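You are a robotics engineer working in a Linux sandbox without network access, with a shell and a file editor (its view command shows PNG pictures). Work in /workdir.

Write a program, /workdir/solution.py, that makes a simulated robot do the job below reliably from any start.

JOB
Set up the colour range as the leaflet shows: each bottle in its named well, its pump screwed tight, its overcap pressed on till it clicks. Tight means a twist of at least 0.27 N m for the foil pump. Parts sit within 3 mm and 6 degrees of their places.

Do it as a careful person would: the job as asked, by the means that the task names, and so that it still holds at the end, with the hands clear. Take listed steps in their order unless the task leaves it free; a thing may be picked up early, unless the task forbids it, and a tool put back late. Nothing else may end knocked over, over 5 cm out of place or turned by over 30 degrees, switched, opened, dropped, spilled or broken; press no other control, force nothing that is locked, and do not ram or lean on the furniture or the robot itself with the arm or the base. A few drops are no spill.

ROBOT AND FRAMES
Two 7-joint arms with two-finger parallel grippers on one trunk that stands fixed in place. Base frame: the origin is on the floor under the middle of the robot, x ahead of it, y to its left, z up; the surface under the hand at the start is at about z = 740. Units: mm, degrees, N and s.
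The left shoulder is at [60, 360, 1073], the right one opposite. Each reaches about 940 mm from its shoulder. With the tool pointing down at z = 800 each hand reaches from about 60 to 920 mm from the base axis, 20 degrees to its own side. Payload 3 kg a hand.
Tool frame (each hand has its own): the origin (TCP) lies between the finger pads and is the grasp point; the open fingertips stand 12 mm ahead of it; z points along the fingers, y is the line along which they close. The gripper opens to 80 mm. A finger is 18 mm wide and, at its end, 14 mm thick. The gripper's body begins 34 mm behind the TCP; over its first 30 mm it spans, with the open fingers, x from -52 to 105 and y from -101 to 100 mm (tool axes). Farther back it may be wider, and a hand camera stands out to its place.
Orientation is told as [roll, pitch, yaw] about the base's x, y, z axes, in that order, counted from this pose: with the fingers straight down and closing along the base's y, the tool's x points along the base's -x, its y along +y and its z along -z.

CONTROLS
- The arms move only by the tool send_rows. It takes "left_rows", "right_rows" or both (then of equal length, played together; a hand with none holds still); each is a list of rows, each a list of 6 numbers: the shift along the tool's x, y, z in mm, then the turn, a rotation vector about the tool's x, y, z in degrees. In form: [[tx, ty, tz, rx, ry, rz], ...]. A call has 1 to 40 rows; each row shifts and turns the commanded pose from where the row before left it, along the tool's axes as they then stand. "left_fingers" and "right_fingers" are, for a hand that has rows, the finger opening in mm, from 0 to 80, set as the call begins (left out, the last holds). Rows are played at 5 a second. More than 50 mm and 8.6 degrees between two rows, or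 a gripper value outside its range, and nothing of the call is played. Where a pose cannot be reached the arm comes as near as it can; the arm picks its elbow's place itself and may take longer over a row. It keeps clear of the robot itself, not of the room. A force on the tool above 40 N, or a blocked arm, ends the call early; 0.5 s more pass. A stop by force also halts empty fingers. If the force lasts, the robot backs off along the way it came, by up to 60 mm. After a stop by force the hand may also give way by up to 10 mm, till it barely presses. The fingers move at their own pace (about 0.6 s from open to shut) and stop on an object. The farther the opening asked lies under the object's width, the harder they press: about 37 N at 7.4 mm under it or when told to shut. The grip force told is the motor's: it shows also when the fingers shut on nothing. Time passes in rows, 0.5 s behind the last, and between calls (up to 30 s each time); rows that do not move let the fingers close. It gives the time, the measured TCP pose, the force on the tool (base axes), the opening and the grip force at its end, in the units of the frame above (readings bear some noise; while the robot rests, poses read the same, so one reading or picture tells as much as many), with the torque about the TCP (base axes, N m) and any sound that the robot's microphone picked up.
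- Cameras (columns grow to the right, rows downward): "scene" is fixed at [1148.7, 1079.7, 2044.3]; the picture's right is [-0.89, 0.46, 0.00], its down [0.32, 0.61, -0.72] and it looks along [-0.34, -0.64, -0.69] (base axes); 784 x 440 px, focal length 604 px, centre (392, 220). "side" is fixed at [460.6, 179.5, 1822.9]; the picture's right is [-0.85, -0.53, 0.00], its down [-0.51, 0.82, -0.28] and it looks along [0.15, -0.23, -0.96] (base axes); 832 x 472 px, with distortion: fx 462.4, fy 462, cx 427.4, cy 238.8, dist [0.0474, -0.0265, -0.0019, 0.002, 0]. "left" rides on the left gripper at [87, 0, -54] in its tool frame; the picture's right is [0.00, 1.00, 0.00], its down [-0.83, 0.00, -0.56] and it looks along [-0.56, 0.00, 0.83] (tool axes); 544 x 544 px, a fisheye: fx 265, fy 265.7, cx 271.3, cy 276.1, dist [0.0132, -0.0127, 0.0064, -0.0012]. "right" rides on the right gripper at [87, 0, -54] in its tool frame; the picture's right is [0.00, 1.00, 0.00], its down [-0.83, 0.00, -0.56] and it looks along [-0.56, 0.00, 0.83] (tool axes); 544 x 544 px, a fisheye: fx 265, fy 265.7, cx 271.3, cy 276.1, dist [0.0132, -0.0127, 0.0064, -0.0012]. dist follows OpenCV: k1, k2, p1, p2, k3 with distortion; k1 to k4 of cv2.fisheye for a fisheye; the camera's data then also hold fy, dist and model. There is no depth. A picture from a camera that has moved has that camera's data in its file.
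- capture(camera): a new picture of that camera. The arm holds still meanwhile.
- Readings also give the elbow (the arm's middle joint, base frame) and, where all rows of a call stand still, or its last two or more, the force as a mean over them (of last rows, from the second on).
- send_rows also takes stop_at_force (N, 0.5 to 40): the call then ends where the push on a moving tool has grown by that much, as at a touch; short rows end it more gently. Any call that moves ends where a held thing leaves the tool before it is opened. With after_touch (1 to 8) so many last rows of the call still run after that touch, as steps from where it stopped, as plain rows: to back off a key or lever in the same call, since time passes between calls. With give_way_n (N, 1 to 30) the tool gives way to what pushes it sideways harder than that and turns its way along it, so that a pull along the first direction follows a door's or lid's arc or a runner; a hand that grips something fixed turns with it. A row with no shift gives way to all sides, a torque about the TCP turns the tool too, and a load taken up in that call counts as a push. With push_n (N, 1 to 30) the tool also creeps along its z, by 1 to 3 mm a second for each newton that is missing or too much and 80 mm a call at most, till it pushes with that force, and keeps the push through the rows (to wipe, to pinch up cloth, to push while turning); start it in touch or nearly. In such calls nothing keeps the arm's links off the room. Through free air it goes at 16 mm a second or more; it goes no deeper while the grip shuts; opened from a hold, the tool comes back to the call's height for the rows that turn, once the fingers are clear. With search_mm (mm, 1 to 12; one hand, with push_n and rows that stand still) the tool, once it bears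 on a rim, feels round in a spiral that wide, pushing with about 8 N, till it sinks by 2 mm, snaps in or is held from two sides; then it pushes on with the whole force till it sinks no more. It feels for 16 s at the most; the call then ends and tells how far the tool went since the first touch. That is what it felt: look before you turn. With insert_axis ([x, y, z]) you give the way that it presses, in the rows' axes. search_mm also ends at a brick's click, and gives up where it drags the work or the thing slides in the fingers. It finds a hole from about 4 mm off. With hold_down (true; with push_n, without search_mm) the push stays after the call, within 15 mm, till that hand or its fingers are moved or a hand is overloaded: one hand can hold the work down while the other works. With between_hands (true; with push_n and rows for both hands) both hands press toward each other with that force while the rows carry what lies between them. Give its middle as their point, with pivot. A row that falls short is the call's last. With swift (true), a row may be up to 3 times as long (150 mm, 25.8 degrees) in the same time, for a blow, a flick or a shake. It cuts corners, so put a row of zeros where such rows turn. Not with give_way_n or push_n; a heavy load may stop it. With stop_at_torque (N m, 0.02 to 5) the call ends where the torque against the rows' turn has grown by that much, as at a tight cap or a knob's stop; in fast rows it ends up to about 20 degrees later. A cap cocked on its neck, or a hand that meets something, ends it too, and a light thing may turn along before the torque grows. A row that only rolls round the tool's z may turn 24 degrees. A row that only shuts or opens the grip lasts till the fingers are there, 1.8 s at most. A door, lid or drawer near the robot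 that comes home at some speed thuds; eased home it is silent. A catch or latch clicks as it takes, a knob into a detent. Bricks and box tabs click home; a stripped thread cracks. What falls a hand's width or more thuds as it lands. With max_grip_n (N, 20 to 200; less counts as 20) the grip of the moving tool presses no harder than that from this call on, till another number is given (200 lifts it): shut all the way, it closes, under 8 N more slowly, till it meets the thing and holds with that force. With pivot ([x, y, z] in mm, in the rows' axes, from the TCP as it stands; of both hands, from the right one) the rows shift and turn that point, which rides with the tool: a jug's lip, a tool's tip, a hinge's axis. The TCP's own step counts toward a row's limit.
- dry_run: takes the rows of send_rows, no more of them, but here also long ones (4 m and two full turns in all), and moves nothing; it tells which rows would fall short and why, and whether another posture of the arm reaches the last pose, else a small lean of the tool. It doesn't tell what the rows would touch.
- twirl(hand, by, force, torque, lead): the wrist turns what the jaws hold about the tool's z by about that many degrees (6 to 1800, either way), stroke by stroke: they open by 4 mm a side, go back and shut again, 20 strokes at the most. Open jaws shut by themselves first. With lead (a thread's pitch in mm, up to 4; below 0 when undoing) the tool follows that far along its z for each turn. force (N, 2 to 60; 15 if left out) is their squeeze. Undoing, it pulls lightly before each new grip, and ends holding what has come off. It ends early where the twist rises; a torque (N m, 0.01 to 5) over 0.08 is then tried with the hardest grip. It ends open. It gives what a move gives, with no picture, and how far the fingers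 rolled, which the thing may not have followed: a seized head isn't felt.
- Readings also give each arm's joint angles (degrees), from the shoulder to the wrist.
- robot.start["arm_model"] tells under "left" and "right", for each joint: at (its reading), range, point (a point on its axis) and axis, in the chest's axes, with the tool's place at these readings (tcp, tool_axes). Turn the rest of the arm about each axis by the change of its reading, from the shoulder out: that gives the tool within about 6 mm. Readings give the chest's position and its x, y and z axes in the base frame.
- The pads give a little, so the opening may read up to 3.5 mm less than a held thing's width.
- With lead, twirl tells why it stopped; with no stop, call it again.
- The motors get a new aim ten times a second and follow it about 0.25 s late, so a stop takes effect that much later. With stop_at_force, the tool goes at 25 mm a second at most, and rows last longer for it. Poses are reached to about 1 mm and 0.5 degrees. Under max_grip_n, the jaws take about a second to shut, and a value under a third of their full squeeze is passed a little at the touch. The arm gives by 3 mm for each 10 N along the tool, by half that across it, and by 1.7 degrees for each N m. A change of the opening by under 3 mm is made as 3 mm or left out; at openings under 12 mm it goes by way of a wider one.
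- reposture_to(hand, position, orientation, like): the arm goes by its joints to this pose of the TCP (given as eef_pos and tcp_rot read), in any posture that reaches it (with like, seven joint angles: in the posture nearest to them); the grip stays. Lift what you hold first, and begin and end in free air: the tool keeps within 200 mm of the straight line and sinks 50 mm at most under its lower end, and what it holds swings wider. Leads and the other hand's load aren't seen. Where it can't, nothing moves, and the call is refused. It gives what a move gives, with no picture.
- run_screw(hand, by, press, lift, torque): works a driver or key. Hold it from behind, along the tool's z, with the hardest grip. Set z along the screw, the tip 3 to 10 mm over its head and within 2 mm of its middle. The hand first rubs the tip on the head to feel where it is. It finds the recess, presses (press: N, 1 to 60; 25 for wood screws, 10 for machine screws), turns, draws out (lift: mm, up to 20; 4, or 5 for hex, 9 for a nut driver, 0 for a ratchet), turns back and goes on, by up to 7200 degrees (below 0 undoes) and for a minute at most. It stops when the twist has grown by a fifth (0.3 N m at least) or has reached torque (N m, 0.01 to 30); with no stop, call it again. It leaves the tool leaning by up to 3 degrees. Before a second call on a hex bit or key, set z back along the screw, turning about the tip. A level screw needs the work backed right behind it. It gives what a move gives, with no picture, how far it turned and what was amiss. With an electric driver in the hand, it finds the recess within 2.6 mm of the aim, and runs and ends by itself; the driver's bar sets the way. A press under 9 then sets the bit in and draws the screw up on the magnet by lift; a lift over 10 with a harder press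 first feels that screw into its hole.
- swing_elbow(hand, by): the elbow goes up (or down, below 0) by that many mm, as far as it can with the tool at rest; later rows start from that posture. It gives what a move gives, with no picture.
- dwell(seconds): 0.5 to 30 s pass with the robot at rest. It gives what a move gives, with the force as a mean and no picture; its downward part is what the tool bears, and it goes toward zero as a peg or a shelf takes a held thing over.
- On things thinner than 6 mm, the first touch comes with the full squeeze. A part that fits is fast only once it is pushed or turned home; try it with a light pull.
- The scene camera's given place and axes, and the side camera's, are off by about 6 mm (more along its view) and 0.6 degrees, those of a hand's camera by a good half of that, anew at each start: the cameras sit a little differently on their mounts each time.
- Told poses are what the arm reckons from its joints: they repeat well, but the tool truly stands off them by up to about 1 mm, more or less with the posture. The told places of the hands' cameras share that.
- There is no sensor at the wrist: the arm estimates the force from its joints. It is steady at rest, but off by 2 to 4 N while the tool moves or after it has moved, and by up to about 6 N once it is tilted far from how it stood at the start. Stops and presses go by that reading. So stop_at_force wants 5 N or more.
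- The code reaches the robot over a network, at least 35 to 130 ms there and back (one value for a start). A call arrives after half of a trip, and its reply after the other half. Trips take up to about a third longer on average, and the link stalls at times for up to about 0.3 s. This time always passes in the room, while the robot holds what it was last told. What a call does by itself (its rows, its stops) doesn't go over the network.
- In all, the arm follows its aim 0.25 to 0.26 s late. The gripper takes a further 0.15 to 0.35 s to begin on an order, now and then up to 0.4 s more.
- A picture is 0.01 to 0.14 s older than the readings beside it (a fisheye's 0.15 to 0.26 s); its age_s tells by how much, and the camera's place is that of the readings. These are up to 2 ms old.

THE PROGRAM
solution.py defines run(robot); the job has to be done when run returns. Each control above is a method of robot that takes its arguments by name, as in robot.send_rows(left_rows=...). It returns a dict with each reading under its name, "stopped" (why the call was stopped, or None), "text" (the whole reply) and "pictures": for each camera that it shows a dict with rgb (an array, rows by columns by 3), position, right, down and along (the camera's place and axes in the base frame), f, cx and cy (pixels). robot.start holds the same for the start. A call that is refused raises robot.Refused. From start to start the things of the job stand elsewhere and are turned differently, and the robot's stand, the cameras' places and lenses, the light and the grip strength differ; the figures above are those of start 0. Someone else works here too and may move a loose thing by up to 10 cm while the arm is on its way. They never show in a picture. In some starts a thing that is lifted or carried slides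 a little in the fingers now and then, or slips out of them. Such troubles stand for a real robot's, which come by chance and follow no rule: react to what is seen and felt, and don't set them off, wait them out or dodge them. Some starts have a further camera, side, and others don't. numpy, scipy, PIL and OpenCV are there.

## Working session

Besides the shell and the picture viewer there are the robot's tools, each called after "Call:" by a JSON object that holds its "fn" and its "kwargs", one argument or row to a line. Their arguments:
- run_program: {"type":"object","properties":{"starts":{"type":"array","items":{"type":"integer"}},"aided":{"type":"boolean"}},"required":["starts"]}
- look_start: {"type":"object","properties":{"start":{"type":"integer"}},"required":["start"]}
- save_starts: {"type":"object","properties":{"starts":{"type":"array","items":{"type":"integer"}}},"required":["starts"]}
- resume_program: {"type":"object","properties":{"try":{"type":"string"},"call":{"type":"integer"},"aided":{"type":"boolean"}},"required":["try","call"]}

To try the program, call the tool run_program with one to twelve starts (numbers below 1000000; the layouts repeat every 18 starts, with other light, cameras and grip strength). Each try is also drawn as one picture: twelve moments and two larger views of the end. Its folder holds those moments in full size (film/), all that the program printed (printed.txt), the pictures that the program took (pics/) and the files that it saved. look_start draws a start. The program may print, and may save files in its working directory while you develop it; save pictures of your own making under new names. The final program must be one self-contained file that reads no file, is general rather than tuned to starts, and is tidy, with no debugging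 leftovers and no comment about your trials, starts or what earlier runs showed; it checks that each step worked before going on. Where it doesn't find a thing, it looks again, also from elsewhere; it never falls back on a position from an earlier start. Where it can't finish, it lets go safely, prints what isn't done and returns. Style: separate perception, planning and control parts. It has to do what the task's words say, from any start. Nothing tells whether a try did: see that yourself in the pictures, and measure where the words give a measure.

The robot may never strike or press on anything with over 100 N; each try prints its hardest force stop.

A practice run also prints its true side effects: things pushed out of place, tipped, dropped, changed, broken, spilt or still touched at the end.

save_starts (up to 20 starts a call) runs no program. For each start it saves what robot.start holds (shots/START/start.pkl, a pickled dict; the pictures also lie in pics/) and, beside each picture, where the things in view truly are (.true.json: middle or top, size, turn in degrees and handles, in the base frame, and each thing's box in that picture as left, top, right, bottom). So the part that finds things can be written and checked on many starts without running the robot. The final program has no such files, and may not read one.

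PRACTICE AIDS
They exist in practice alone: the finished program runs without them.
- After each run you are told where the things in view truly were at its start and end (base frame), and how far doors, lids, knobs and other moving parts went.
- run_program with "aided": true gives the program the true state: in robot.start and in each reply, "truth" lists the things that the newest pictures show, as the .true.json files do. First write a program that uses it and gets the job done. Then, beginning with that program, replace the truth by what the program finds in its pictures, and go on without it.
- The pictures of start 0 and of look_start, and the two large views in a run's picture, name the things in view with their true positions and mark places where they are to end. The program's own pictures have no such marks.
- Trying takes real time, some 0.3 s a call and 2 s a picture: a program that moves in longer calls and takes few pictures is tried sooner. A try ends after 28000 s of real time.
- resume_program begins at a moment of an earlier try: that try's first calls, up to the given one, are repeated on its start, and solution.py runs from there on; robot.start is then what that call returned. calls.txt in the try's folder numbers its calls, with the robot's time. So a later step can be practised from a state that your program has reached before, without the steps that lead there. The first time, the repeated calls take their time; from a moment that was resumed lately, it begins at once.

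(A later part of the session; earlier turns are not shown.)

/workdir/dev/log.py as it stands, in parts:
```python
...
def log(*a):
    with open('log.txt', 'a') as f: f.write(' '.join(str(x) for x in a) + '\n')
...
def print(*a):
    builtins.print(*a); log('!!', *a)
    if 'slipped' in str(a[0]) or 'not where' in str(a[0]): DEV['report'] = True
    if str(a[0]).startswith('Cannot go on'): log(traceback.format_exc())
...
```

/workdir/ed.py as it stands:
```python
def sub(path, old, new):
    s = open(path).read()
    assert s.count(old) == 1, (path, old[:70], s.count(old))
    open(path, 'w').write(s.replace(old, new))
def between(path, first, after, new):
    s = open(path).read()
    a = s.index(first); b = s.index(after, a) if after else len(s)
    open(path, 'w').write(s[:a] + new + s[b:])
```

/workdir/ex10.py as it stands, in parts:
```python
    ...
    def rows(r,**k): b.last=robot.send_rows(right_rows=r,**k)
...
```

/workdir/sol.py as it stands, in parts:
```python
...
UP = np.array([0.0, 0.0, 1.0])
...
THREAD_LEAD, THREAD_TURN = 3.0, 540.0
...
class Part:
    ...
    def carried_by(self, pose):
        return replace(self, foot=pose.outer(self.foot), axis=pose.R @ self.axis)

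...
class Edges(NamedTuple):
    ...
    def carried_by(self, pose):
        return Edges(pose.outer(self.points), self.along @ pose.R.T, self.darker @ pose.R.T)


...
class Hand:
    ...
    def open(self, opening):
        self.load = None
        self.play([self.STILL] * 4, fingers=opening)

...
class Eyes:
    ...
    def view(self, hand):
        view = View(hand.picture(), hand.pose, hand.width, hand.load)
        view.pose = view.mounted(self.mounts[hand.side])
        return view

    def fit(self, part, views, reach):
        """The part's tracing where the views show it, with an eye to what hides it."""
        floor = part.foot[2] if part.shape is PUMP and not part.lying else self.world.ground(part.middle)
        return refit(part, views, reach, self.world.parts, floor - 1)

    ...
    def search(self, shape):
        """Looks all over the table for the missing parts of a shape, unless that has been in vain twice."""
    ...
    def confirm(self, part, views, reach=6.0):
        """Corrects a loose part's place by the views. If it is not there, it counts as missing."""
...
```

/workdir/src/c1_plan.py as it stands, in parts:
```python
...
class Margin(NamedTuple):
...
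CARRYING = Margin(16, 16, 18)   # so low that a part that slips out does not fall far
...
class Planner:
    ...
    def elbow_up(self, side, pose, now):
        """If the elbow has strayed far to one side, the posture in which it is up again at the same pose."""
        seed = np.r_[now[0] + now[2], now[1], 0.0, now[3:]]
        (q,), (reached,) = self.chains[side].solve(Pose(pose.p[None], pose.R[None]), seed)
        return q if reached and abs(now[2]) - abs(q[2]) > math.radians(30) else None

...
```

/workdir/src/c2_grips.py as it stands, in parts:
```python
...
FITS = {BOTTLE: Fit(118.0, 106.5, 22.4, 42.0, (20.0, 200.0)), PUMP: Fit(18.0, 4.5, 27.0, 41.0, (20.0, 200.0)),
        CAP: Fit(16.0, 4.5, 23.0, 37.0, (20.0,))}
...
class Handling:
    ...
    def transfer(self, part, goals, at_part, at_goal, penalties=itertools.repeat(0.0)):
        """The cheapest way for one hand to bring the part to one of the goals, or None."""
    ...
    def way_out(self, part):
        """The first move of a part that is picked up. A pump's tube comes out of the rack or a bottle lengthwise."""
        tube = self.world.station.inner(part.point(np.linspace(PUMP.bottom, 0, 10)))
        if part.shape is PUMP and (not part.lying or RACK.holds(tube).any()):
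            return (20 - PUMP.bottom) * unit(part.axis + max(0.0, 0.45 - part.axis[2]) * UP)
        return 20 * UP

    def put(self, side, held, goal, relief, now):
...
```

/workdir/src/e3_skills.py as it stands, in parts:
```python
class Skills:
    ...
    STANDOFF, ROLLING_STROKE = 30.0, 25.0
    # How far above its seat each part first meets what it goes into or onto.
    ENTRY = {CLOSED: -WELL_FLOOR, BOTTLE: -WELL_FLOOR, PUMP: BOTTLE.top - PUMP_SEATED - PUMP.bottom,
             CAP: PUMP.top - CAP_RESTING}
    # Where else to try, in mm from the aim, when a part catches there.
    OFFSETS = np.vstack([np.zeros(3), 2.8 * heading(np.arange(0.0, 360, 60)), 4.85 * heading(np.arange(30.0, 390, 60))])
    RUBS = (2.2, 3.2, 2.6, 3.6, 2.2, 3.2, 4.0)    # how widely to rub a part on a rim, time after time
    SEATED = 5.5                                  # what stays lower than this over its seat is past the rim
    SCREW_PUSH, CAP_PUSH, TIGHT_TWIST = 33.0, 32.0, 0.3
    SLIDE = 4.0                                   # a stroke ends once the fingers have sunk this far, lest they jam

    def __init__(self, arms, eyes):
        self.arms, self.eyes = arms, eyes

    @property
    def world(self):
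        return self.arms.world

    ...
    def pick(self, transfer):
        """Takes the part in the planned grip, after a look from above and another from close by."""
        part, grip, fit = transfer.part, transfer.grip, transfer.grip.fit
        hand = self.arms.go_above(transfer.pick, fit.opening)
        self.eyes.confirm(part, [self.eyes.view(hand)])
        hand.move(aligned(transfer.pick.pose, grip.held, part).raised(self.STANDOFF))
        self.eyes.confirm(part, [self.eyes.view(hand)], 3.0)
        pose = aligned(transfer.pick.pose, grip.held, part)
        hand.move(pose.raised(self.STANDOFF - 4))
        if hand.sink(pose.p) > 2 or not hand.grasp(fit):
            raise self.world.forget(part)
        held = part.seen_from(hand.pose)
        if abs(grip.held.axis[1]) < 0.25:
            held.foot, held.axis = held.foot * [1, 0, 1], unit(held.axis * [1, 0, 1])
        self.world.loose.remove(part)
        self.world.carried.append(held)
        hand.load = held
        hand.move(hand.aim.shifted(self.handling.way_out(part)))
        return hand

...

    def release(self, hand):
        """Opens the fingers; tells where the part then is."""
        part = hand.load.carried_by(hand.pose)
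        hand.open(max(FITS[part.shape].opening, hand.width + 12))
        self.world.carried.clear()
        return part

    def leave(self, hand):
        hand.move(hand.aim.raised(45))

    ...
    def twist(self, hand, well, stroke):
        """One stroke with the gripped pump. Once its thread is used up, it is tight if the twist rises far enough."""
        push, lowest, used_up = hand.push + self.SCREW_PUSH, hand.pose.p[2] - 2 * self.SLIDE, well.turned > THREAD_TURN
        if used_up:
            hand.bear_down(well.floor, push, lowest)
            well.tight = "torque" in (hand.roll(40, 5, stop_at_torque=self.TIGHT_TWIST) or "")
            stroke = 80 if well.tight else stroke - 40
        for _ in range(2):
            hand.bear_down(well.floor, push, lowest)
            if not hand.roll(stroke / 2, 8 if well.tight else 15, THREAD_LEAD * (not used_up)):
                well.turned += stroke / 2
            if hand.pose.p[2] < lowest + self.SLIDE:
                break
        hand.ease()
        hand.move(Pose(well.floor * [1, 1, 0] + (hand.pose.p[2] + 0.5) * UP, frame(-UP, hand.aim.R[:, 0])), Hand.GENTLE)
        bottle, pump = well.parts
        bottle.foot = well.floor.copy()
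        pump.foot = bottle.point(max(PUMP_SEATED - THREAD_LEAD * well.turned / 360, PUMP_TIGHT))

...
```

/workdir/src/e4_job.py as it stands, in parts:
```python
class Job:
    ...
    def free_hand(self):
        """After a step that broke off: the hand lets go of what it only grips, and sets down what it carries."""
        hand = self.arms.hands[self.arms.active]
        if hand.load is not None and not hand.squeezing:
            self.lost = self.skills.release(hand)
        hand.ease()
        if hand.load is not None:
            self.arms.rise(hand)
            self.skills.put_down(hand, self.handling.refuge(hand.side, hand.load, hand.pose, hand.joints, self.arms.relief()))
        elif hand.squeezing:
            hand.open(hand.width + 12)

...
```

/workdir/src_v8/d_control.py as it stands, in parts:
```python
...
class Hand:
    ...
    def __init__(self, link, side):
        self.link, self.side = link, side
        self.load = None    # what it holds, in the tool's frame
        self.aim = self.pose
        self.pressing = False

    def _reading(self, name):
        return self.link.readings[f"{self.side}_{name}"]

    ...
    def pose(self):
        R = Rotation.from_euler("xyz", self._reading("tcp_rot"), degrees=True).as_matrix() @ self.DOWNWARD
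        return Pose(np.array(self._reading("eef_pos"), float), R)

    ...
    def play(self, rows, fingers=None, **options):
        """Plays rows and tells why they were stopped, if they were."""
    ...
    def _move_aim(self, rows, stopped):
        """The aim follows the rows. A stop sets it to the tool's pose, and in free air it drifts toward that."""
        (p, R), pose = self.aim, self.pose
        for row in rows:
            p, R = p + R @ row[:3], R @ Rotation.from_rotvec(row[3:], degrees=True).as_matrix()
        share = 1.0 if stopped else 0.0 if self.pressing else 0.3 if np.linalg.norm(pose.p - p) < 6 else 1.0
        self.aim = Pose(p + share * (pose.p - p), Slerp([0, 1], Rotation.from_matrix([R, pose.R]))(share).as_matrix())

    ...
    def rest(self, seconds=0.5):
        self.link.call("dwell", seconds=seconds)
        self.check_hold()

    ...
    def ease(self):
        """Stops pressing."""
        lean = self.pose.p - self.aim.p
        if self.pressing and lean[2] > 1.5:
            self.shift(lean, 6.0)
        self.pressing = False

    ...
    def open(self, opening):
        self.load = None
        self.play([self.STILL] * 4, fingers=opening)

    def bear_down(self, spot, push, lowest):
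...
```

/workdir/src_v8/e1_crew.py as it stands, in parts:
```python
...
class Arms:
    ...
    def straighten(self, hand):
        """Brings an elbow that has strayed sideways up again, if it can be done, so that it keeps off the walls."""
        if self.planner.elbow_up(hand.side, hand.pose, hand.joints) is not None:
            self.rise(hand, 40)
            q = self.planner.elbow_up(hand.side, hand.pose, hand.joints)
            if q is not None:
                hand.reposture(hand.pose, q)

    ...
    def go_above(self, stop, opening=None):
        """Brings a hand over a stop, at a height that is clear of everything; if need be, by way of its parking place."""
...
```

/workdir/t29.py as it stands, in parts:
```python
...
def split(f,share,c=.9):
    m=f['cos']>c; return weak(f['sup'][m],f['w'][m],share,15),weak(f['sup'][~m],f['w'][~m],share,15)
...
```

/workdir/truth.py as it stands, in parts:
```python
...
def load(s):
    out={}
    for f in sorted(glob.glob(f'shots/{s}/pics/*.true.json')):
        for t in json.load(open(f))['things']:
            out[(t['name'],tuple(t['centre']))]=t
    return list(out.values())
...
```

```bash
cd /workdir && cat src/c1_plan.py && cat dev/drop.py
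```

```text
# ======================================================================================
# Planning: the arm's kinematics, clearances, and the choice of grips, viewpoints and routes
# ======================================================================================

class Chain:
    """Kinematics of one arm, for many postures at once. Joint angles are in radians."""
    EASY = np.radians([5.0, -5.0, 0.0, 125.0, 0.0, 60.0, -45.0])
    MARGIN = math.radians(8)
    LEAST_BEND = math.radians(34)
    BULGE = 70.0    # of the forearm toward the robot's middle, where it meets the wrist
    STRAY = 22.0    # how far round the tool the wrist may stand off the plan, since the arm places its elbow itself

    def __init__(self, start, side):
        model = start["arm_model"][side]
        chest = Pose(np.array(start["chest position"], float), np.array(start["chest axes"], float).T)
        self.zero = np.radians(model["at"])
        self.low, self.high = np.radians(model["range"]).T + [[self.MARGIN], [-self.MARGIN]]
        self.low[3] = max(self.low[3], self.LEAST_BEND)
        self.points = chest.outer(model["point"])
        self.axes = unit(np.array(model["axis"]) @ chest.R.T)
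        self.skews = np.cross(np.eye(3), self.axes[:, None])
        self.tool = Pose(chest.outer(model["tcp"]),
                         Rotation.from_matrix(chest.R @ np.array(model["tool_axes"]).T).as_matrix())
        self.bulge = self.BULGE * (1 if side == "right" else -1)
        self.roll = np.sign(self.axes[6] @ self.tool.R[:, 2]) * np.radians(np.eye(7)[6])    # of one degree, clockwise

    def room(self, q):
        """How many degrees the tool can still roll counterclockwise, and how many clockwise."""
        return np.sort((np.array([self.low[6], self.high[6]]) - q[6]) / self.roll[6]) * [-1, 1]

    def forward(self, q):
        """The tool's poses, and a point on each joint's axis with that axis."""
        R, shift = np.tile(np.eye(3), (len(q), 1, 1)), np.zeros((len(q), 3))
        points, axes = np.empty((len(q), 7, 3)), np.empty((len(q), 7, 3))
        for i, skew in enumerate(self.skews):
            points[:, i], axes[:, i] = R @ self.points[i] + shift, R @ self.axes[i]
            angle = (q[:, i] - self.zero[i])[:, None, None]
            R = R @ (np.eye(3) + np.sin(angle) * skew + (1 - np.cos(angle)) * (skew @ skew))
            shift = points[:, i] - R @ self.points[i]
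        return Pose(R @ self.tool.p + shift, R @ self.tool.R), points, axes

    def solve(self, poses, seed=None):
        """Joint angles for the poses, near the seed if there is one, and which poses are reached."""
        q = np.array(np.broadcast_to(self.EASY if seed is None else seed, (len(poses.p), 7)))
        if seed is None:
            q = self._descend(poses, q, 16, free=True)[0]
        q, miss = self._descend(poses, q, 16, free=False)
        return q, miss < 1.0

    def _descend(self, poses, q, steps, free):
        """Damped least squares. Left free, the last joint wraps round and the elbow seeks its ease."""
        lever = 300.0
        middle = (self.low[6] + self.high[6]) / 2
        for _ in range(steps):
            tool, points, axes = self.forward(q)
            twist = Rotation.from_matrix(poses.R @ tool.R.transpose(0, 2, 1)).as_rotvec()
            error = np.concatenate([(poses.p - tool.p) / lever, twist], 1)
            miss = np.linalg.norm(error, axis=1) * lever
            if miss.max() < 0.05:
                break
            columns = np.concatenate([np.cross(axes, tool.p[:, None] - points) / lever, axes], 2)
            jacobian = columns.transpose(0, 2, 1)
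            ease = (self.EASY - q) * [0, 0, 0.2, 0, 0.03, 0, 0] * free
            rest = error[..., None] - jacobian @ ease[..., None]
            step = (columns @ np.linalg.solve(jacobian @ columns + 1e-3 * np.eye(6), rest))[..., 0] + ease
            q = q + step * np.minimum(1, 0.5 / (np.abs(step).max(1, keepdims=True) + 1e-9))
            if free:
                q[:, 6] = (q[:, 6] - middle + math.pi) % math.tau + middle - math.pi
                q[:, :6] = np.clip(q[:, :6], self.low[:6], self.high[:6])
            else:
                q = np.clip(q, self.low, self.high)
        return q, miss

    def strain(self, q):
        """How awkward each posture is: near a joint's stop, or with the wrist almost straight."""
        room = np.degrees(np.minimum(q - self.low, self.high - q))
        degrees = np.degrees(q)
        return ((np.clip(25 - room, 0, None) / 10) ** 2).sum(1) + \
            (np.clip(np.abs(degrees[:, 2]) - 35, 0, None) / 20) ** 2 + \
            (np.clip(np.abs(degrees[:, 4]) - 80, 0, None) / 20) ** 2 + \
            (np.clip(np.abs(degrees[:, 5] - 85) - 62, 0, None) / 8) ** 2

    def limb_points(self, q):
        """Points along the middle of the forearm and the wrist."""
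        _, points, axes = self.forward(q)
        forearm, flange = np.linspace(points[:, 3], points[:, 5], 8, axis=1), points[:, 6:7]
        bulge = forearm[:, 4:] + self.bulge * axes[:, 5:6]
        wrist = np.stack([forearm[:, -1], bulge[:, -1]], 1) - flange
        strayed = [flange + wrist @ turn(axes[:, 6], angle) for angle in (self.STRAY, -self.STRAY)]
        return np.concatenate([forearm, bulge, flange, *strayed], 1)


class Margin(NamedTuple):
    beside: float
    above: float
    above_ground: float


TIGHT, NEAR, WIDE = Margin(2, 1, 1), Margin(6, 3, 1), Margin(14, 5, 1)
RESTING, ROOMY, LIMB = Margin(32, 20, 1), Margin(32, 28, 45), Margin(70, 62, 62)
CARRYING = Margin(16, 16, 18)   # so low that a part that slips out does not fall far
TRAVEL = Margin(32, 25, 165)    # high enough to pass over a bottle wherever it may have been put


class Relief:
    """Height maps of everything on the table, each grown by a margin."""
    CELL, CORNER, SIZE = 2.0, np.array([-200.0, -1000.0]), (1000, 800)

    def __init__(self, world, parts):
        self.station, self.table = world.station, world.station.p[2] + TABLE.top
        self.mat = world.station.outer(MAT.corners)
        hulls = world.fixed_hulls() + [hull for part in parts for hull in part.hulls()]
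        self.hulls = sorted(hulls, key=lambda hull: hull[:, 2].max())
        self.maps = {}

    def _draw(self, margin):
        heights = np.full(self.SIZE, self.table + margin.above_ground, np.float32)
        layers = [(self.mat, margin.above_ground)] + [(hull, margin.above) for hull in self.hulls]
        for hull, above in sorted(layers, key=lambda layer: layer[0][:, 2].max() + layer[1]):
            grown = (hull[:, None] + margin.beside * heading(np.arange(0, 360, 22.5))).reshape(-1, 3)
            cells = np.round((grown[:, :2] - self.CORNER) / self.CELL).astype(np.int32)
            cv2.fillConvexPoly(heights, cv2.convexHull(cells), float(hull[:, 2].max() + above))
        return heights

    def gap(self, points, margin):
        """How high each set of points stands over the relief; below 0 it is in the way."""
        if margin not in self.maps:
            self.maps[margin] = self._draw(margin)
        cells = np.rint((points[..., :2] - self.CORNER) / self.CELL).astype(np.intp)
        heights = self.maps[margin][np.clip(cells[..., 1], 0, self.SIZE[0] - 1),
                                    np.clip(cells[..., 0], 0, self.SIZE[1] - 1)]
        return (points[..., 2] - heights).min(-1)


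def hand_points(opening, load=None):
    """Points all over the hand and what it holds, in the tool's frame."""
    clouds = []
    for block in finger_blocks(opening) + HAND_BLOCKS:
        spacing = 13 if block[2][1] > -100 else 26
        points = grid(*(np.linspace(a, b, math.ceil((b - a) / spacing) + 1) for a, b in block))
        low, high = np.array(block).T
        clouds.append(points[((points == low) | (points == high)).any(1)])
    if load is not None:
        for a, b, *radii in load.shape.sections:
            along = np.linspace(a, b, math.ceil((b - a) / 20) + 1)
            clouds.append(load.rings(along, np.full(len(along), max(radii)), 8).reshape(-1, 3))
    return np.concatenate(clouds)


class Stop(NamedTuple):
    """A pose for one hand, the posture that reaches it, and how much speaks against it."""
    side: str
    pose: Pose
    q: np.ndarray
    cost: float


class Wish(NamedTuple):
    """A point to look at, and where the camera should be as seen from it."""
    target: np.ndarray
    azimuth: float
    elevation: float
    distance: float


class Planner:
    """Chooses poses that an arm reaches, and that the hand can come down to and leave upward."""
    PARK = {"left": (330.0, 470.0, 1190.0), "right": (330.0, -430.0, 1190.0)}
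    # How bad it is for a part to slip out: by its height over the table, and by its place from the brink to the leaflet.
    HARM_BY_FALL, HARM_BY_X = ((29, 45, 220), (50, 220, 400)), ((-400, -135, -50, 50), (500, 0, 0, 60))

    def __init__(self, start):
        self.chains = {side: Chain(start, side) for side in SIDES}

    def rate(self, side, poses, relief, opening, rise=0.0):
        """The cost of each pose (infinite where it cannot be had) and its posture."""
        chain = self.chains[side]
        cost, q = np.full(len(poses.p), np.inf), np.zeros((len(poses.p), 7))
        points = poses.outer(hand_points(opening))
        free = np.flatnonzero(relief.gap(points, TIGHT) >= 0)
        if not len(free):
            return cost, q
        poses, points = poses.at(free), points[free]
        q[free], reached = chain.solve(poses)
        lift = np.maximum(np.broadcast_to(rise, cost.shape)[free], -relief.gap(points, TRAVEL))
        raised, reached_above = chain.solve(poses.raised(lift), q[free])
        clear = relief.gap(chain.limb_points(q[free]), LIMB) >= 0
        crowding = 6.0 * (relief.gap(points, NEAR) < 0) + 1.5 * (relief.gap(points, WIDE) < 0)
        strain = np.maximum(chain.strain(q[free]), chain.strain(raised))
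        cost[free] = np.where(reached & reached_above & clear, crowding + strain, np.inf)
        return cost, q

    def best(self, side, poses, relief, opening, now, extra=0.0, rise=0.0):
        """The best of the poses, or None; those near the posture that the arm has now are preferred."""
        cost, q = self.rate(side, poses, relief, opening, rise)
        cost = cost + extra + 0.5 * np.abs(q - now).max(1)
        index = int(cost.argmin())
        return Stop(side, poses.at(index), q[index], cost[index]) if np.isfinite(cost[index]) else None

    def parking(self, side):
        pose = Pose(np.array([self.PARK[side]]), frame(-UP, heading([180.0])))
        return Stop(side, pose.at(0), self.chains[side].solve(pose)[0][0], 0.0)

    def upright(self, side, place, relief, opening, now):
        """The best upright pose at the place, or None."""
        poses = Pose(np.tile(place, (24, 1)), frame(-UP, heading(np.arange(24) * 15.0)))
        return self.best(side, poses, relief, opening, now)

    def wound_back(self, stop):
        """The same stop, with the wrist rolled counterclockwise as far as it goes."""
        chain = self.chains[stop.side]
        back = chain.room(stop.q)[0] - 10
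        return stop._replace(pose=Pose(stop.pose.p, stop.pose.R @ turn(UP, -back)), q=stop.q - back * chain.roll)

    def elbow_up(self, side, pose, now):
        """If the elbow has strayed far to one side, the posture in which it is up again at the same pose."""
        seed = np.r_[now[0] + now[2], now[1], 0.0, now[3:]]
        (q,), (reached,) = self.chains[side].solve(Pose(pose.p[None], pose.R[None]), seed)
        return q if reached and abs(now[2]) - abs(q[2]) > math.radians(30) else None

    def swing(self, side, pose, now, pivot, relief, opening):
        """How far the hand can swing each way round an upright axis through the pivot."""
        chain, angles = self.chains[side], np.arange(-110.0, 111.0, 5.0)
        poses = Pose(pivot + turn(UP, angles) @ (pose.p - pivot), turn(UP, angles) @ pose.R)
        q, reached = chain.solve(poses, now + np.outer(angles * pose.R[2, 2], chain.roll))
        free = reached & (np.abs(q - now)[:, :6].max(1) < 0.45) & (relief.gap(chain.limb_points(q), LIMB) >= 0) & \
            (relief.gap(poses.outer(hand_points(opening)), NEAR) >= 0)
        return (min(-5.0, angles[~free & (angles < 0)].max(initial=-115) + 5),
                max(5.0, angles[~free & (angles > 0)].min(initial=115) - 5))

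    def viewpoint(self, side, relief, blinds, wish, now, load, opening):
        """A pose for the hand's camera as near to the wished one as can be, with none of the blinds in sight."""
        swing, climb, stretch, aim = grid((0, -25, 25, -50, 50, -90, 90, -135, 135, 180), (0, -12, 14, 28),
                                          (1, 1.25, 1.55, 2), (8, -10, 26)).T
        out, steep = heading(wish.azimuth + swing), np.minimum(wish.elevation + climb, 86)
        rays = np.cos(np.radians(steep))[:, None] * out + np.sin(np.radians(steep))[:, None] * UP
        eyes = wish.target + (wish.distance * stretch)[:, None] * rays
        R = frame(-UP, out) @ turn([0, 1, 0], steep - CAMERA_DIP - aim)
        poses = Pose(eyes - R @ CAMERA_AT, R)
        sight = wish.target + rays[:, None] * np.arange(25.0, 300.0, 6.0)[:, None]
        extra = np.abs(swing) / 20 + np.abs(climb) / 12 + 4 * (stretch - 1) + np.abs(aim - 8) / 30 + \
            4.0 * (blinds.gap(sight, NEAR) < 0) + 3.0 * (blinds.gap(sight, WIDE) < 0)
        extra[relief.gap(poses.outer(hand_points(opening, load)), ROOMY) < 0] = np.inf
        wanted = np.argsort(extra)[:200]
        return self.best(side, poses.at(wanted), relief, opening, now, extra[wanted])

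    def low_routes(self, start, q, stop, relief, body):
        """Ways on which a load stays close over the ground, round things and off the table's edge: the best first."""
        chain, steps = self.chains[stop.side], np.arange(61)
        joints = np.linspace(q, stop.q, len(steps))
        swept = chain.forward(joints)[0]
        straight = Pose(np.linspace(start.p, stop.pose.p, len(steps)), np.array([start.R, *swept.R[1:-1], stop.pose.R]))
        points, limbs = straight.outer(body), chain.limb_points(joints) + (straight.p - swept.p)[:, None]
        lanes = 5.0 * np.arange(-32, 33)[:, None] * unit(np.cross(UP, stop.pose.p - start.p))
        lifts = -np.array([np.minimum(relief.gap(points + lane, CARRYING), relief.gap(limbs + lane, LIMB)) for lane in lanes])
        bends = np.array([np.interp(steps, [0, 12, 30, 48, 60], row) for row in np.eye(5)[1:4]])
        chosen = grid(*[np.arange(-32, 33, 4)] * 3) @ bends
        places = straight.p + (lanes[33] * chosen[..., None]) + lifts[np.rint(chosen).astype(int) + 32, steps, None] * UP
        places[..., 2] = ndimage.grey_closing(ndimage.maximum_filter1d(places[..., 2], 3), (1, 9))
        falls = places[..., 2] - straight.p[:, 2] + points[..., 2].min(1) - relief.table
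        harm = np.interp(falls, *self.HARM_BY_FALL) + np.interp(relief.station.inner(places)[..., 0], *self.HARM_BY_X)
        costs = dot(np.linalg.norm(np.diff(places, axis=1), axis=-1), harm[:, 1:])
        for index in np.argsort(costs)[[0, 10, 40, 150]]:
            path = Pose(places[index], straight.R)
            postures, reached = chain.solve(path, joints)
            if reached.all() and relief.gap(chain.limb_points(postures), LIMB).min() > -12:
                yield path

    def routes(self, start, q, stop, relief, body):
        """Ways from above the start to above the stop, clear of everything: the direct one first."""
        chain = self.chains[stop.side]
        ends = Pose(np.array([start.p, stop.pose.p]), np.array([start.R, stop.pose.R]))
        ends = ends.raised(np.maximum(0, -relief.gap(ends.outer(body), TRAVEL)))
        (first, last), _ = chain.solve(ends, np.array([q, stop.q]))
        halfway = (first + last) / 2
        drawn_in = np.r_[halfway[0], Chain.EASY[1:6], halfway[6]]
        for postures in ((first, last), (first, drawn_in, last)):
            legs = [np.linspace(a, b, math.ceil(np.degrees(np.abs(b - a)).max() / 2.5) + 2)
                    for a, b in itertools.pairwise(postures)]
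            joints = np.concatenate(legs)
            path = chain.forward(joints)[0]
            share = np.linspace(0, 1, len(joints))[:, None]
            path = path.shifted((ends.p[0] - path.p[0]) * (1 - share) + (ends.p[1] - path.p[-1]) * share)
            path.R[[0, -1]] = ends.R
            lack = np.maximum(-relief.gap(path.outer(body), TRAVEL), -relief.gap(chain.limb_points(joints), LIMB))
            lack = ndimage.maximum_filter1d(np.maximum(lack, 0), 3)
            lift = np.minimum(np.maximum.accumulate(lack), np.maximum.accumulate(lack[::-1])[::-1])
            path = path.raised(lift)
            if lift.max() < 250 and chain.solve(path, joints)[1].all():
                yield path


# ---------------- fault injection: lets parts fall on their way, to practise finding them again
DEV['budget'] = 520
_play, _pick_plain = Hand.play, Skills.pick
def _pick_drop(self, transfer):
    rng = DEV.setdefault('rng', np.random.default_rng(int(abs(self.arms.link.robot.start['left_eef_pos'][0]) * 10)))
    done = DEV.setdefault('dropped', Counter()); shape = transfer.part.shape
    DEV['drop'] = None
    if rng.random() < 0.45 and done[shape] < (2 if shape is CAP else 3):
        DEV['drop'] = int(rng.integers(3, 27)); done[shape] += 1
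    return _pick_plain(self, transfer)
Skills.pick = _pick_drop
def _play_drop(self, rows, fingers=None, **options):
    if self.load is not None and DEV.get('drop') is not None and not options:
        k = DEV['drop']
        if k < len(rows):
            DEV['drop'] = None
            if k: _play(self, rows[:k], fingers)
            log('!! INJECT', self.load.shape.name, r1(DEV['job'].world.station.inner(self.load.carried_by(self.pose).middle)))
            _play(self, rows[k:k + 3] + [self.STILL], self.width + 14)
            raise Trouble('slipped (injected)')
        DEV['drop'] -= len(rows)
    return _play(self, rows, fingers, **options)
Hand.play = _play_drop
```

```bash
cd /workdir && for d in runs/0*; do if [ -f $d/printed.txt ] && grep -q "slipped" $d/printed.txt; then echo "$d: $(grep -oE 'the [a-z ]+ slipped' $d/printed.txt | sed 's/the //; s/ slipped//' | tr '\n' ',') $(tail -1 $d/printed.txt | cut -c1-60)"; fi; done; ls runs | cut -c1-3 | uniq -c | tr '\n' ' '
```

```text
runs/022_start7: pump,pump,pump, the pump slipped out of the right hand; trying anew
runs/030_start38: pump, Not done: the black well has no clicked overcap; the white w
runs/030_start39: blue bottle, Not done: the black well has no tight pump; the white well h
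runs/030_start41: white bottle, Not done: the black well has no tight pump; the white well h
runs/030_start44: overcap, Not done: the black well has no bottle; the white well has n
runs/030_start47: amber bottle, Not done: the black well has no tight pump; the white well h
runs/031_start56: white bottle,amber bottle,white bottle,pump,pump,overcap, Not done: the white well has no clicked overcap; the blue we
runs/031_start58: black bottle,black bottle,pump,pump,pump,overcap,overcap,overcap, Not done: the white well has no tight pump; the blue well ha
runs/031_start61: blue bottle,pump,pump,pump,overcap,overcap,overcap, Not done: the clear well has no tight pump.
runs/031_start63: black bottle,white bottle,blue bottle,pump,pump,pump, Not done: the white well has no tight pump; the blue well ha
runs/031_start66: black bottle,white bottle,amber bottle,pump,pump,pump, Not done: the black well has no tight pump; the white well h
runs/031_start69: black bottle,white bottle,amber bottle,white bottle,pump,overcap,overcap,overcap,overcap, Not done: the amber well has no bottle.
runs/033_start102: overcap, The colour range is set up.
runs/033_start104: overcap, The colour range is set up.
runs/033_start108: overcap, The colour range is set up.
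runs/034_start112: blue bottle,blue bottle,clear bottle,pump,pump,pump,overcap, Not done: the white well has no clicked overcap.
runs/034_start113: white bottle,blue bottle, Not done: the black well has no tight pump; the white well h
runs/034_start114: clear bottle,pump,pump,pump,overcap,overcap, Not done: the white well has no tight pump.
runs/034_start115: black bottle,black bottle,blue bottle,black bottle,pump,overcap,overcap,overcap, Not done: the white well has no clicked overcap; the amber w
runs/034_start116: black bottle,pump,pump,pump, Not done: the black well has no tight pump.
runs/034_start117: blue bottle,clear bottle,pump,pump,pump,overcap, Not done: the white well has no tight pump; the blue well ha
runs/035_start120: overcap, The colour range is set up.
runs/036_start1010: black bottle,clear bottle, The colour range is set up.
runs/036_start1013: white bottle,clear bottle,overcap, The colour range is set up.
runs/036_start1018: amber bottle, Not done: the amber well has no bottle.
runs/036_start1019: overcap, The colour range is set up.
runs/037_start122: white bottle,white bottle, The colour range is set up.
runs/038_start128: amber bottle,pump,overcap, Not done: the blue well has no clicked overcap; the amber we
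runs/038_start129: amber bottle,pump,overcap, Not done: the amber well has no bottle.
runs/038_start136: amber bottle,clear bottle,pump,overcap,clear bottle, Not done: the amber well has no clicked overcap; the clear w
runs/038_start138: amber bottle,blue bottle,overcap, Not done: the blue well has no bottle; the amber well has no
runs/039_start128: amber bottle,pump,overcap, Not done: the amber well has no bottle.
runs/039_start129: amber bottle,pump,overcap, The colour range is set up.
runs/039_start136: white bottle,amber bottle,clear bottle,pump,pump,overcap,overcap,overcap, Not done: the amber well has no clicked overcap.
runs/039_start138: amber bottle,blue bottle, Not done: the blue well has no bottle; the amber well has no
runs/044_start115: clear bottle, Not done: the black well has no clicked overcap; the white w
runs/044_start165: white bottle,clear bottle, Not done: the white well has no bottle; the clear well has n
      1 002       9 003       9 004       2 005       1 006       1 007       1 008       1 009       1 010       1 011       1 012       1 013       1 014       1 015       1 016       1 017       1 018       9 019       1 020       1 021       1 022       1 023       1 024       1 025       1 026       1 027       3 028       1 029      12 030       6 031      12 032      12 033       6 034       4 035      12 036       2 037       4 038       4 039      12 040       1 041       1 042       1 043       4 044 
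```

```bash
cd /workdir && for d in runs/037_start122 runs/030_start39 runs/030_start41 runs/030_start47 runs/030_start38 runs/033_start102 runs/033_start104 runs/033_start108 runs/035_start120; do echo == $d; grep -B2 -A0 "slipped" $d/log.txt | cut -c1-260 | sed -E 's/ q7.*Tz [-0-9.]+//; s/the commanded.*//' ; grep -E "found|UNFOUND" $d/log.txt | head -2 | cut -c1-200; done
```

```text
== runs/037_start122
>> insert white
   172 l 29  t 230.4 p [483.7, 86.0, 887.7] r [  2.  16. -70.] w 0.0 g 23.2 true-err [-1.1, -46.0, 17.9] tilt 0 yaw 105.0 ['stopped in row 20 (left hand): the held thing left the tool; 
!! the white bottle slipped out of the left hand; trying anew
--
>> insert white
   218 r 13  t 290.6 p [533.8, 48.9, 910.4] r [ 0.  0. 66.] w 12.6 g 0.0 true-err [16.8, -11.2, 42.0] tilt 0 yaw 100.0 ['stopped in row 9 (right hand): the held thing left the tool; 
!! the white bottle slipped out of the right hand; trying anew
!! found bottle@[486.3, 132.5, 812.5]ax[0.0, 0.0, 1.0] local [-118.2, 162.5, 37.5] true-err [0.3, -0.5, 0.5] tilt 0 yaw 105.0
!! found bottle@[516.3, 59.7, 812.5]ax[0.0, 0.0, 1.0] local [-88.3, 89.6, 37.5] true-err [-0.7, -0.3, 0.5] tilt 0 yaw 100.0
== runs/030_start39
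   151 r 4 {'n': 200.0, 'fingers': 0.0} t 199.2 p [399.3, 117.2, 868.8] r [  0.  -0. -15.] w 22.6 g 29.6  
   152 r 2  t 200.4 p [399.3, 117.5, 888.0] r [  0.  -0. -15.] w 12.6 g 0.1 true-err [1.2, 0.7, 19.7] tilt 0 yaw -128.0 ['stopped in row 2 (right hand): the held thing left the tool; 
!! the blue bottle slipped out of the right hand; trying anew
== runs/030_start41
   125 l 7  t 165.1 p [713.6, 226.9, 1032.9] r [ 0.  0. 45.] w 22.2 g 34.0 true-err [0.7, 0.2, 0.4] tilt 0 yaw 143.0 
   126 l 7  t 166.4 p [716.9, 147.6, 1033.9] r [ 0.  0. 44.] w 0.0 g 26.2 true-err [13.0, 49.9, 157.4] tilt 0 yaw -110.0 ['heard: thud', 'stopped in row 3 (left hand): the held thing left the tool; 
!! the white bottle slipped out of the left hand; trying anew
== runs/030_start47
   193 l 7  t 274.7 p [690.8, 359.6, 1033.3] r [ 0. -0. 60.] w 22.2 g 35.9 true-err [-0.2, -0.3, 0.2] tilt 0 yaw 70.0 
   194 l 15  t 277.1 p [679.2, 77.7, 1035.3] r [-0.  0. 14.] w 0.0 g 28.2 true-err [73.9, -20.7, 159.2] tilt 0 yaw 94.0 ['heard: thud', 'stopped in row 10 (left hand): the held thing left the tool; 
!! the amber bottle slipped out of the left hand; trying anew
== runs/030_start38
   652 r 2  t 922.7 p [637.2, -376.3, 1035.1] r [  0.   0. -45.] w 26.0 g 33.8 true-err [0.1, -0.2, -0.2] tilt 0 yaw -90.0 
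   653 r 8  t 924.3 p [717.5, -266.9, 1042.0] r [ -1.  -1. -53.] w 0.0 g 26.5 true-err [-37.4, -174.1, 156.7] tilt 0 yaw -15.0 ['heard: thud', 'stopped in row 5 (right hand): the held thing left the tool; 
!! the pump slipped out of the right hand; trying anew
== runs/033_start102
   814 l 1  t 1206.9 p [682.5, 316.0, 806.6] r [   0.  -30. -110.] w 22.1 g 19.9 true-err [0.2, -0.7, -0.0] tilt 89 yaw -120.0 
   815 l 39  t 1209.1 p [589.9, 280.5, 789.8] r [  -8.  -18. -114.] w 2.6 g 0.1 true-err [-34.1, -18.6, 22.6] tilt 90 yaw 153.0 ['stopped in row 7 (left hand): the held thing left the tool; 
!! the overcap slipped out of the left hand; trying anew
!! found overcap@[622.3, 296.9, 761.5]ax[0.45, 0.89, 0.0] local [-32.6, 327.1, -13.5] true-err [0.3, -0.1, 0.5] tilt 90 yaw 153.0
== runs/033_start104
>> insert amber
   918 l 32  t 1324.2 p [477.0, -2.6, 793.1] r [ -19.   18. -159.] w 0.0 g 0.1 true-err [26.5, -32.2, 25.1] tilt 90 yaw -64.0 ['stopped in row 16 (left hand): the held thing left the tool; 
!! the overcap slipped out of the left hand; trying anew
!! found overcap@[451.8, 32.7, 761.5]ax[0.9, 0.43, 0.0] local [-153.3, 62.6, -13.5] true-err [0.8, 0.7, -0.5] tilt 90 yaw -64.0
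== runs/033_start108
>> insert blue
   1072 l 39  t 1552.3 p [670.3, 252.9, 792.0] r [ 5. 19. 72.] w 8.4 g 0.1 true-err [1.0, -55.1, 23.1] tilt 90 yaw 163.0 ['stopped in row 8 (left hand): the held thing left the tool; 
!! the overcap slipped out of the left hand; trying anew
!! UNFOUND pump overcap [547.0, 181.0, 761.0] local [-207.4, 211.3, -14.0] tilt 88 yaw -180.0 [750.0, 773.0]
!! found overcap@[546.1, 181.3, 761.5]ax[1.0, -0.1, 0.0] local [-208.3, 211.6, -13.5] true-err [-0.9, 0.3, 0.5] tilt 88 yaw -180.0
== runs/035_start120
>> insert blue
   884 l 40  t 1333.2 p [585.8, 290.4, 789.7] r [ 19. -12.  26.] w 0.0 g 23.3 true-err [8.7, -30.2, 22.9] tilt 90 yaw -106.0 ['stopped in row 8 (left hand): the held thing left the tool; 
!! the overcap slipped out of the left hand; trying anew
!! found overcap@[578.0, 322.8, 761.5]ax[0.96, -0.27, 0.0] local [-76.6, 352.8, -13.5] true-err [-0.0, -0.2, -0.5] tilt 90 yaw -106.0
```

```bash
cd /workdir && cat > t56.py <<'E'
import glob,re,sys,numpy as np
from collections import Counter
C=Counter(); H={}
for f in sorted(sum((glob.glob(f'runs/{b}*/log.txt') for b in sys.argv[1:]),[])):
    shape=None; held=False
    for l in open(f):
        m=re.search(r'> pick T\((\w+ )?(bottle|pump|overcap|closed)',l)
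        if m: shape=m[2]; zs=[]; eb=False; held=False
        if shape and 'elbow_up' in l and held: eb=True
        m=re.match(r'\s+(\d+) ([lr]) \S+ (\{.*?\})? t ([0-9.]+) p \[(.*?)\]',l)
        if m and shape:
            if 'true-err' in l: held=True; zs.append((float(m[4]),float(m[5].split(',')[2])))
            elif held:
                C[shape,'n']+=1; C[shape,'elbow']+=eb; H.setdefault(shape,[]).append((max(z for t,z in zs),zs[-1][0]-zs[0][0],eb,f[5:-8])); shape=None; held=False
print(C)
for s,v in H.items():
    print(s,np.percentile([x[0] for x in v],[0,25,50,75,90,100]).round(),np.percentile([x[1] for x in v],[0,25,50,75,90,100]).round())
print([(round(x[0]),x[2],x[3]) for x in H['bottle'] if x[0]>960])
print([(round(x[0]),x[2],x[3]) for x in H['overcap'] if x[0]>960])
E
python t56.py 035 037 040 044; sed -n 532,575p runs/044_start165/log.txt | grep -E "UNFOUND|thud" | cut -c1-200; cat runs/044_start165/calls.txt | sed -n 540,548p | cut -c1-200
```

```text
Counter({('overcap', 'n'): 152, ('bottle', 'n'): 120, ('pump', 'n'): 108, ('pump', 'elbow'): 12, ('bottle', 'elbow'): 4, ('overcap', 'elbow'): 4})
bottle [ 787.  909.  910.  912.  948. 1085.] [ 0. 11. 12. 15. 18. 24.]
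pump [1034. 1035. 1036. 1050. 1075. 1076.] [13. 16. 18. 28. 42. 92.]
overcap [ 783.  861.  947.  948.  952. 1011.] [ 3. 12. 14. 16. 26. 48.]
[(1023, False, '035_start118'), (1010, False, '035_start121'), (1000, False, '037_start122'), (1011, False, '040_start157'), (1076, True, '040_start159'), (1000, False, '040_start162'), (1019, False, '040_start163'), (1002, False, '040_start165'), (1001, False, '040_start166'), (1075, True, '040_start167'), (1085, True, '044_start115'), (1075, True, '044_start165')]
[(964, False, '035_start119'), (973, True, '035_start119'), (997, True, '035_start120'), (973, True, '035_start121'), (1011, True, '037_start122'), (971, False, '037_start122'), (964, False, '040_start159')]
540 726.7 s send_rows
541 727.7 s send_rows
542 727.9 s dry_run
543 730.9 s send_rows
544 732.9 s send_rows
545 733.1 s dry_run
546 734.0 s send_rows
547 737.0 s send_rows
548 738.0 s dwell
```

```bash
cd /workdir && python - <<'E'
from ed import *
sub('src/d_control.py','''        """The aim follows the rows. A stop sets it to the tool's pose, and in free air it drifts toward that."""
''','''        """The aim follows the rows. It is back at the tool's pose once the arm has given way, and drifts there in free air."""
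''')
sub('src/d_control.py','''        share = 1.0 if stopped else 0.0 if self.pressing else 0.3 if np.linalg.norm(pose.p - p) < 6 else 1.0
''','''        lean = np.linalg.norm(pose.p - p)
        slack = lean > 6 + self.pressing * 2 * np.linalg.norm(self._reading("ft_force")) / self.STIFFNESS
        share = 1.0 if stopped or slack else 0.0 if self.pressing else 0.3
''')
sub('src/e3_skills.py','''    SCREW_PUSH, CAP_PUSH, TIGHT_TWIST = 33.0, 32.0, 0.3
''','''    SCREW_PUSH, TIGHT_PUSH, CAP_PUSH, TIGHT_TWIST = 29.0, 33.0, 32.0, 0.3
''')
sub('src/e3_skills.py','''        push, lowest, used_up = hand.push + self.SCREW_PUSH, hand.pose.p[2] - 2 * self.SLIDE, well.turned > THREAD_TURN
''','''        lowest, used_up = hand.pose.p[2] - 2 * self.SLIDE, well.turned > THREAD_TURN
        push = hand.push + (self.TIGHT_PUSH if used_up else self.SCREW_PUSH)
''')
sub('src/e3_skills.py','''        hand = self.arms.go_above(transfer.pick, fit.opening)
        self.eyes.confirm(part, [self.eyes.view(hand)])
''','''        hand = self.arms.go_above(transfer.pick, fit.opening)
        self.eyes.confirm(part, [self.eyes.view(hand)])
        self.arms.straighten(hand)
''')
sub('src/e1_crew.py','''        """Brings an elbow that has strayed sideways up again, if it can be done, so that it keeps off the walls."""
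        if self.planner.elbow_up(hand.side, hand.pose, hand.joints) is not None:
''','''        """With the hand empty, brings an elbow that has strayed sideways up again, so that it keeps off the walls."""
        if hand.load is None and self.planner.elbow_up(hand.side, hand.pose, hand.joints) is not None:
''')
sub('src/c1_plan.py','''CARRYING = Margin(16, 16, 18)   # so low that a part that slips out does not fall far
''','''CARRYING = Margin(16, 23, 23)   # so that a part that slips out falls clear of the fingers, but no farther
''')
sub('src/c2_grips.py','''        return 20 * UP
''','''        return CARRYING.above_ground * UP
''')
sub('src/e4_job.py','''            self.lost = self.skills.release(hand)
        hand.ease()
''','''            self.lost = self.skills.unload(hand)
            hand.rest()
        hand.ease()
''')
between('src/e3_skills.py','    def release(self, hand):','    def leave(self, hand):','''    def unload(self, hand):
        """Takes the load off the hand's books; tells where it was."""
        part, hand.load = hand.load.carried_by(hand.pose), None
        self.world.carried.clear()
        return part

    def release(self, hand):
        """Opens the fingers; tells where the part then is."""
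        part = self.unload(hand)
        hand.open(max(FITS[part.shape].opening, hand.width + 12))
        return part

''')
sub('src/d_control.py','''        self.load = None
        self.play([self.STILL] * 4, fingers=opening)
''','''        self.play([self.STILL] * 4, fingers=opening)
''')
E
grep -n "\.open(" src/*.py; grep -n "width" src/b*.py; cat jobsim.py | head -70
```

```text
src/e3_skills.py:81:        hand.open(max(FITS[part.shape].opening, hand.width + 12))
src/e3_skills.py:168:            hand.open(fit.opening)
src/e3_skills.py:231:        hand.open(grip.fit.opening)
src/e4_job.py:71:            hand.open(hand.width + 12)
src/b1_view.py:68:        height, width = self.valid.shape
src/b1_view.py:69:        return self.valid[np.clip(cells[..., 1], 0, height - 1), np.clip(cells[..., 0], 0, width - 1)] > 0
src/b3_leaflet.py:7:    width, height = np.linspace(-0.46, 0.46, 9) * LEAFLET_WIDTH, np.linspace(0.05, 0.95, 8) * LEAFLET_HEIGHT
src/b3_leaflet.py:8:    points = np.vstack([np.outer(width, sideways) + up * rise for up in (0, LEAFLET_HEIGHT)] +
src/b3_leaflet.py:10:    tangents = np.vstack([np.tile(sideways, (2 * len(width), 1)), np.tile(rise, (2 * len(height), 1))])
"""kinematic dry run of the whole job: planning + routes + code paths, no pictures"""
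import sol,sys,time,pickle,traceback,copy
from sol import *
import t13
import warnings; warnings.simplefilter('ignore'); np.set_printoptions(precision=1,suppress=True,linewidth=200)
LEAF=pickle.load(open('leaflets.pkl','rb'))
class Fake:
    class Refused(Exception): pass
    def __init__(s):
        s.start=dict(t13.start); s.r=dict(s.start); s.r['text']=''; s.r['stopped']=None; s.ch={k:Chain(s.start,k) for k in SIDES}; s.rows=0; s.calls=0; s.bad=0
        for c in s.ch.values(): c.low=c.low-c.MARGIN; c.high=c.high+c.MARGIN
        s.pose={k:Pose(np.array(s.r[k+'_eef_pos']),Rotation.from_euler('xyz',s.r[k+'_tcp_rot'],degrees=True).as_matrix()@Hand.DOWNWARD) for k in SIDES}
    def setp(s,k,p,R,q):
        s.pose[k]=Pose(p,R); s.r=dict(s.r); s.r[k+'_eef_pos']=p.tolist(); s.r[k+'_tcp_rot']=Rotation.from_matrix(R@Hand.DOWNWARD).as_euler('xyz',degrees=True).tolist(); s.r[k+'_joint angles']=np.degrees(q).tolist()
    def send_rows(s,**kw):
        k='left' if 'left_rows' in kw else 'right'; p,R=s.pose[k]; q=np.radians(s.r[k+'_joint angles']); s.calls+=1
        for row in kw[k+'_rows']:
            row=np.array(row); assert np.linalg.norm(row[:3])<=50 and np.linalg.norm(row[3:])<=(24 if abs(row[:5]).max()<1e-9 or abs(row[3:5]).max()<1e-9 else 8.6),row
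            p,R=p+R@row[:3],R@Rotation.from_rotvec(row[3:],degrees=True).as_matrix(); s.rows+=1
            if abs(row).max()>0:
                qq,m=s.ch[k]._descend(Pose(p[None],R[None]),q[None],6,False); q=qq[0]
                if m[0]>3: s.bad+=1
        s.setp(k,p,R,q); s.r['stopped']='torque' if 'stop_at_torque' in kw else None
        if k+'_fingers' in kw: s.r[k+'_width']=kw[k+'_fingers']; s.r[k+'_grip_force']=0
        return s.r
    def dwell(s,**kw): return s.r
    def dry_run(s,**kw): return {'text':''}
    def reposture_to(s,hand,position,orientation,like=None):
        like=like or s.r[hand+'_joint angles']
        s.setp(hand,np.array(position),Rotation.from_euler('xyz',orientation,degrees=True).as_matrix()@Hand.DOWNWARD,np.radians(like)); OUT.append('RP'); return s.r
OUT=[]
def sink(self,point):
    self.shift(point-self.aim.p); return 3.0 if sys._getframe(1).f_code.co_name in('lower','press','put_down') else 0.
Hand.sink=sink
def grasp(self,fit):
    r=self.link.readings; r[self.side+'_width']=fit.width; r[self.side+'_grip_force']=20; return True
Hand.grasp=grasp
def bear(self,*a): self.link.snaps+=1
Hand.bear_down=bear
Eyes.view=lambda s,h:1; Eyes.confirm=lambda *a:None; Eyes.measure=lambda *a:True; Eyes.check_grip=lambda *a:None; Eyes.leaning=lambda *a:None
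sol.foot_is_open=lambda c,v:1.0 if len(v)>1 else 0.
_pick=Skills.pick
def pick(self,t):
    OUT.append(f"{t.part.shape.name[0]}{'*' if 'lay_aside' in [f.name for f in traceback.extract_stack()] else ''}[{t13.show(t).replace('phi ','').replace('cost ','').split(' pick')[0]}]"); return _pick(self,t)
Skills.pick=pick
sol.print=lambda *a:OUT.append('!!'+str(a[0]))
for s in map(int,sys.argv[1:]):
    OUT.clear(); t0=time.time(); f=Fake(); job=Job(f); w=t13.world_of(s)
    l=LEAF.get(s) if isinstance(LEAF,dict) else LEAF[s]
    w.leaflet=Pose(*l) if l is not None else Pose(w.station.outer([140.,0,-29.5]),np.eye(3))
    for p in w.loose: p.oriented=p.shape is not CAP
    job.eyes.get_bearings=lambda: setattr(job.arms,'world',w)
    try: job.work(); job.finish()
    except Exception: traceback.print_exc()
    print(s,' '.join(OUT),'rows',f.rows,'calls',f.calls,'bad',f.bad,'t',round(time.time()-t0),flush=True)
```

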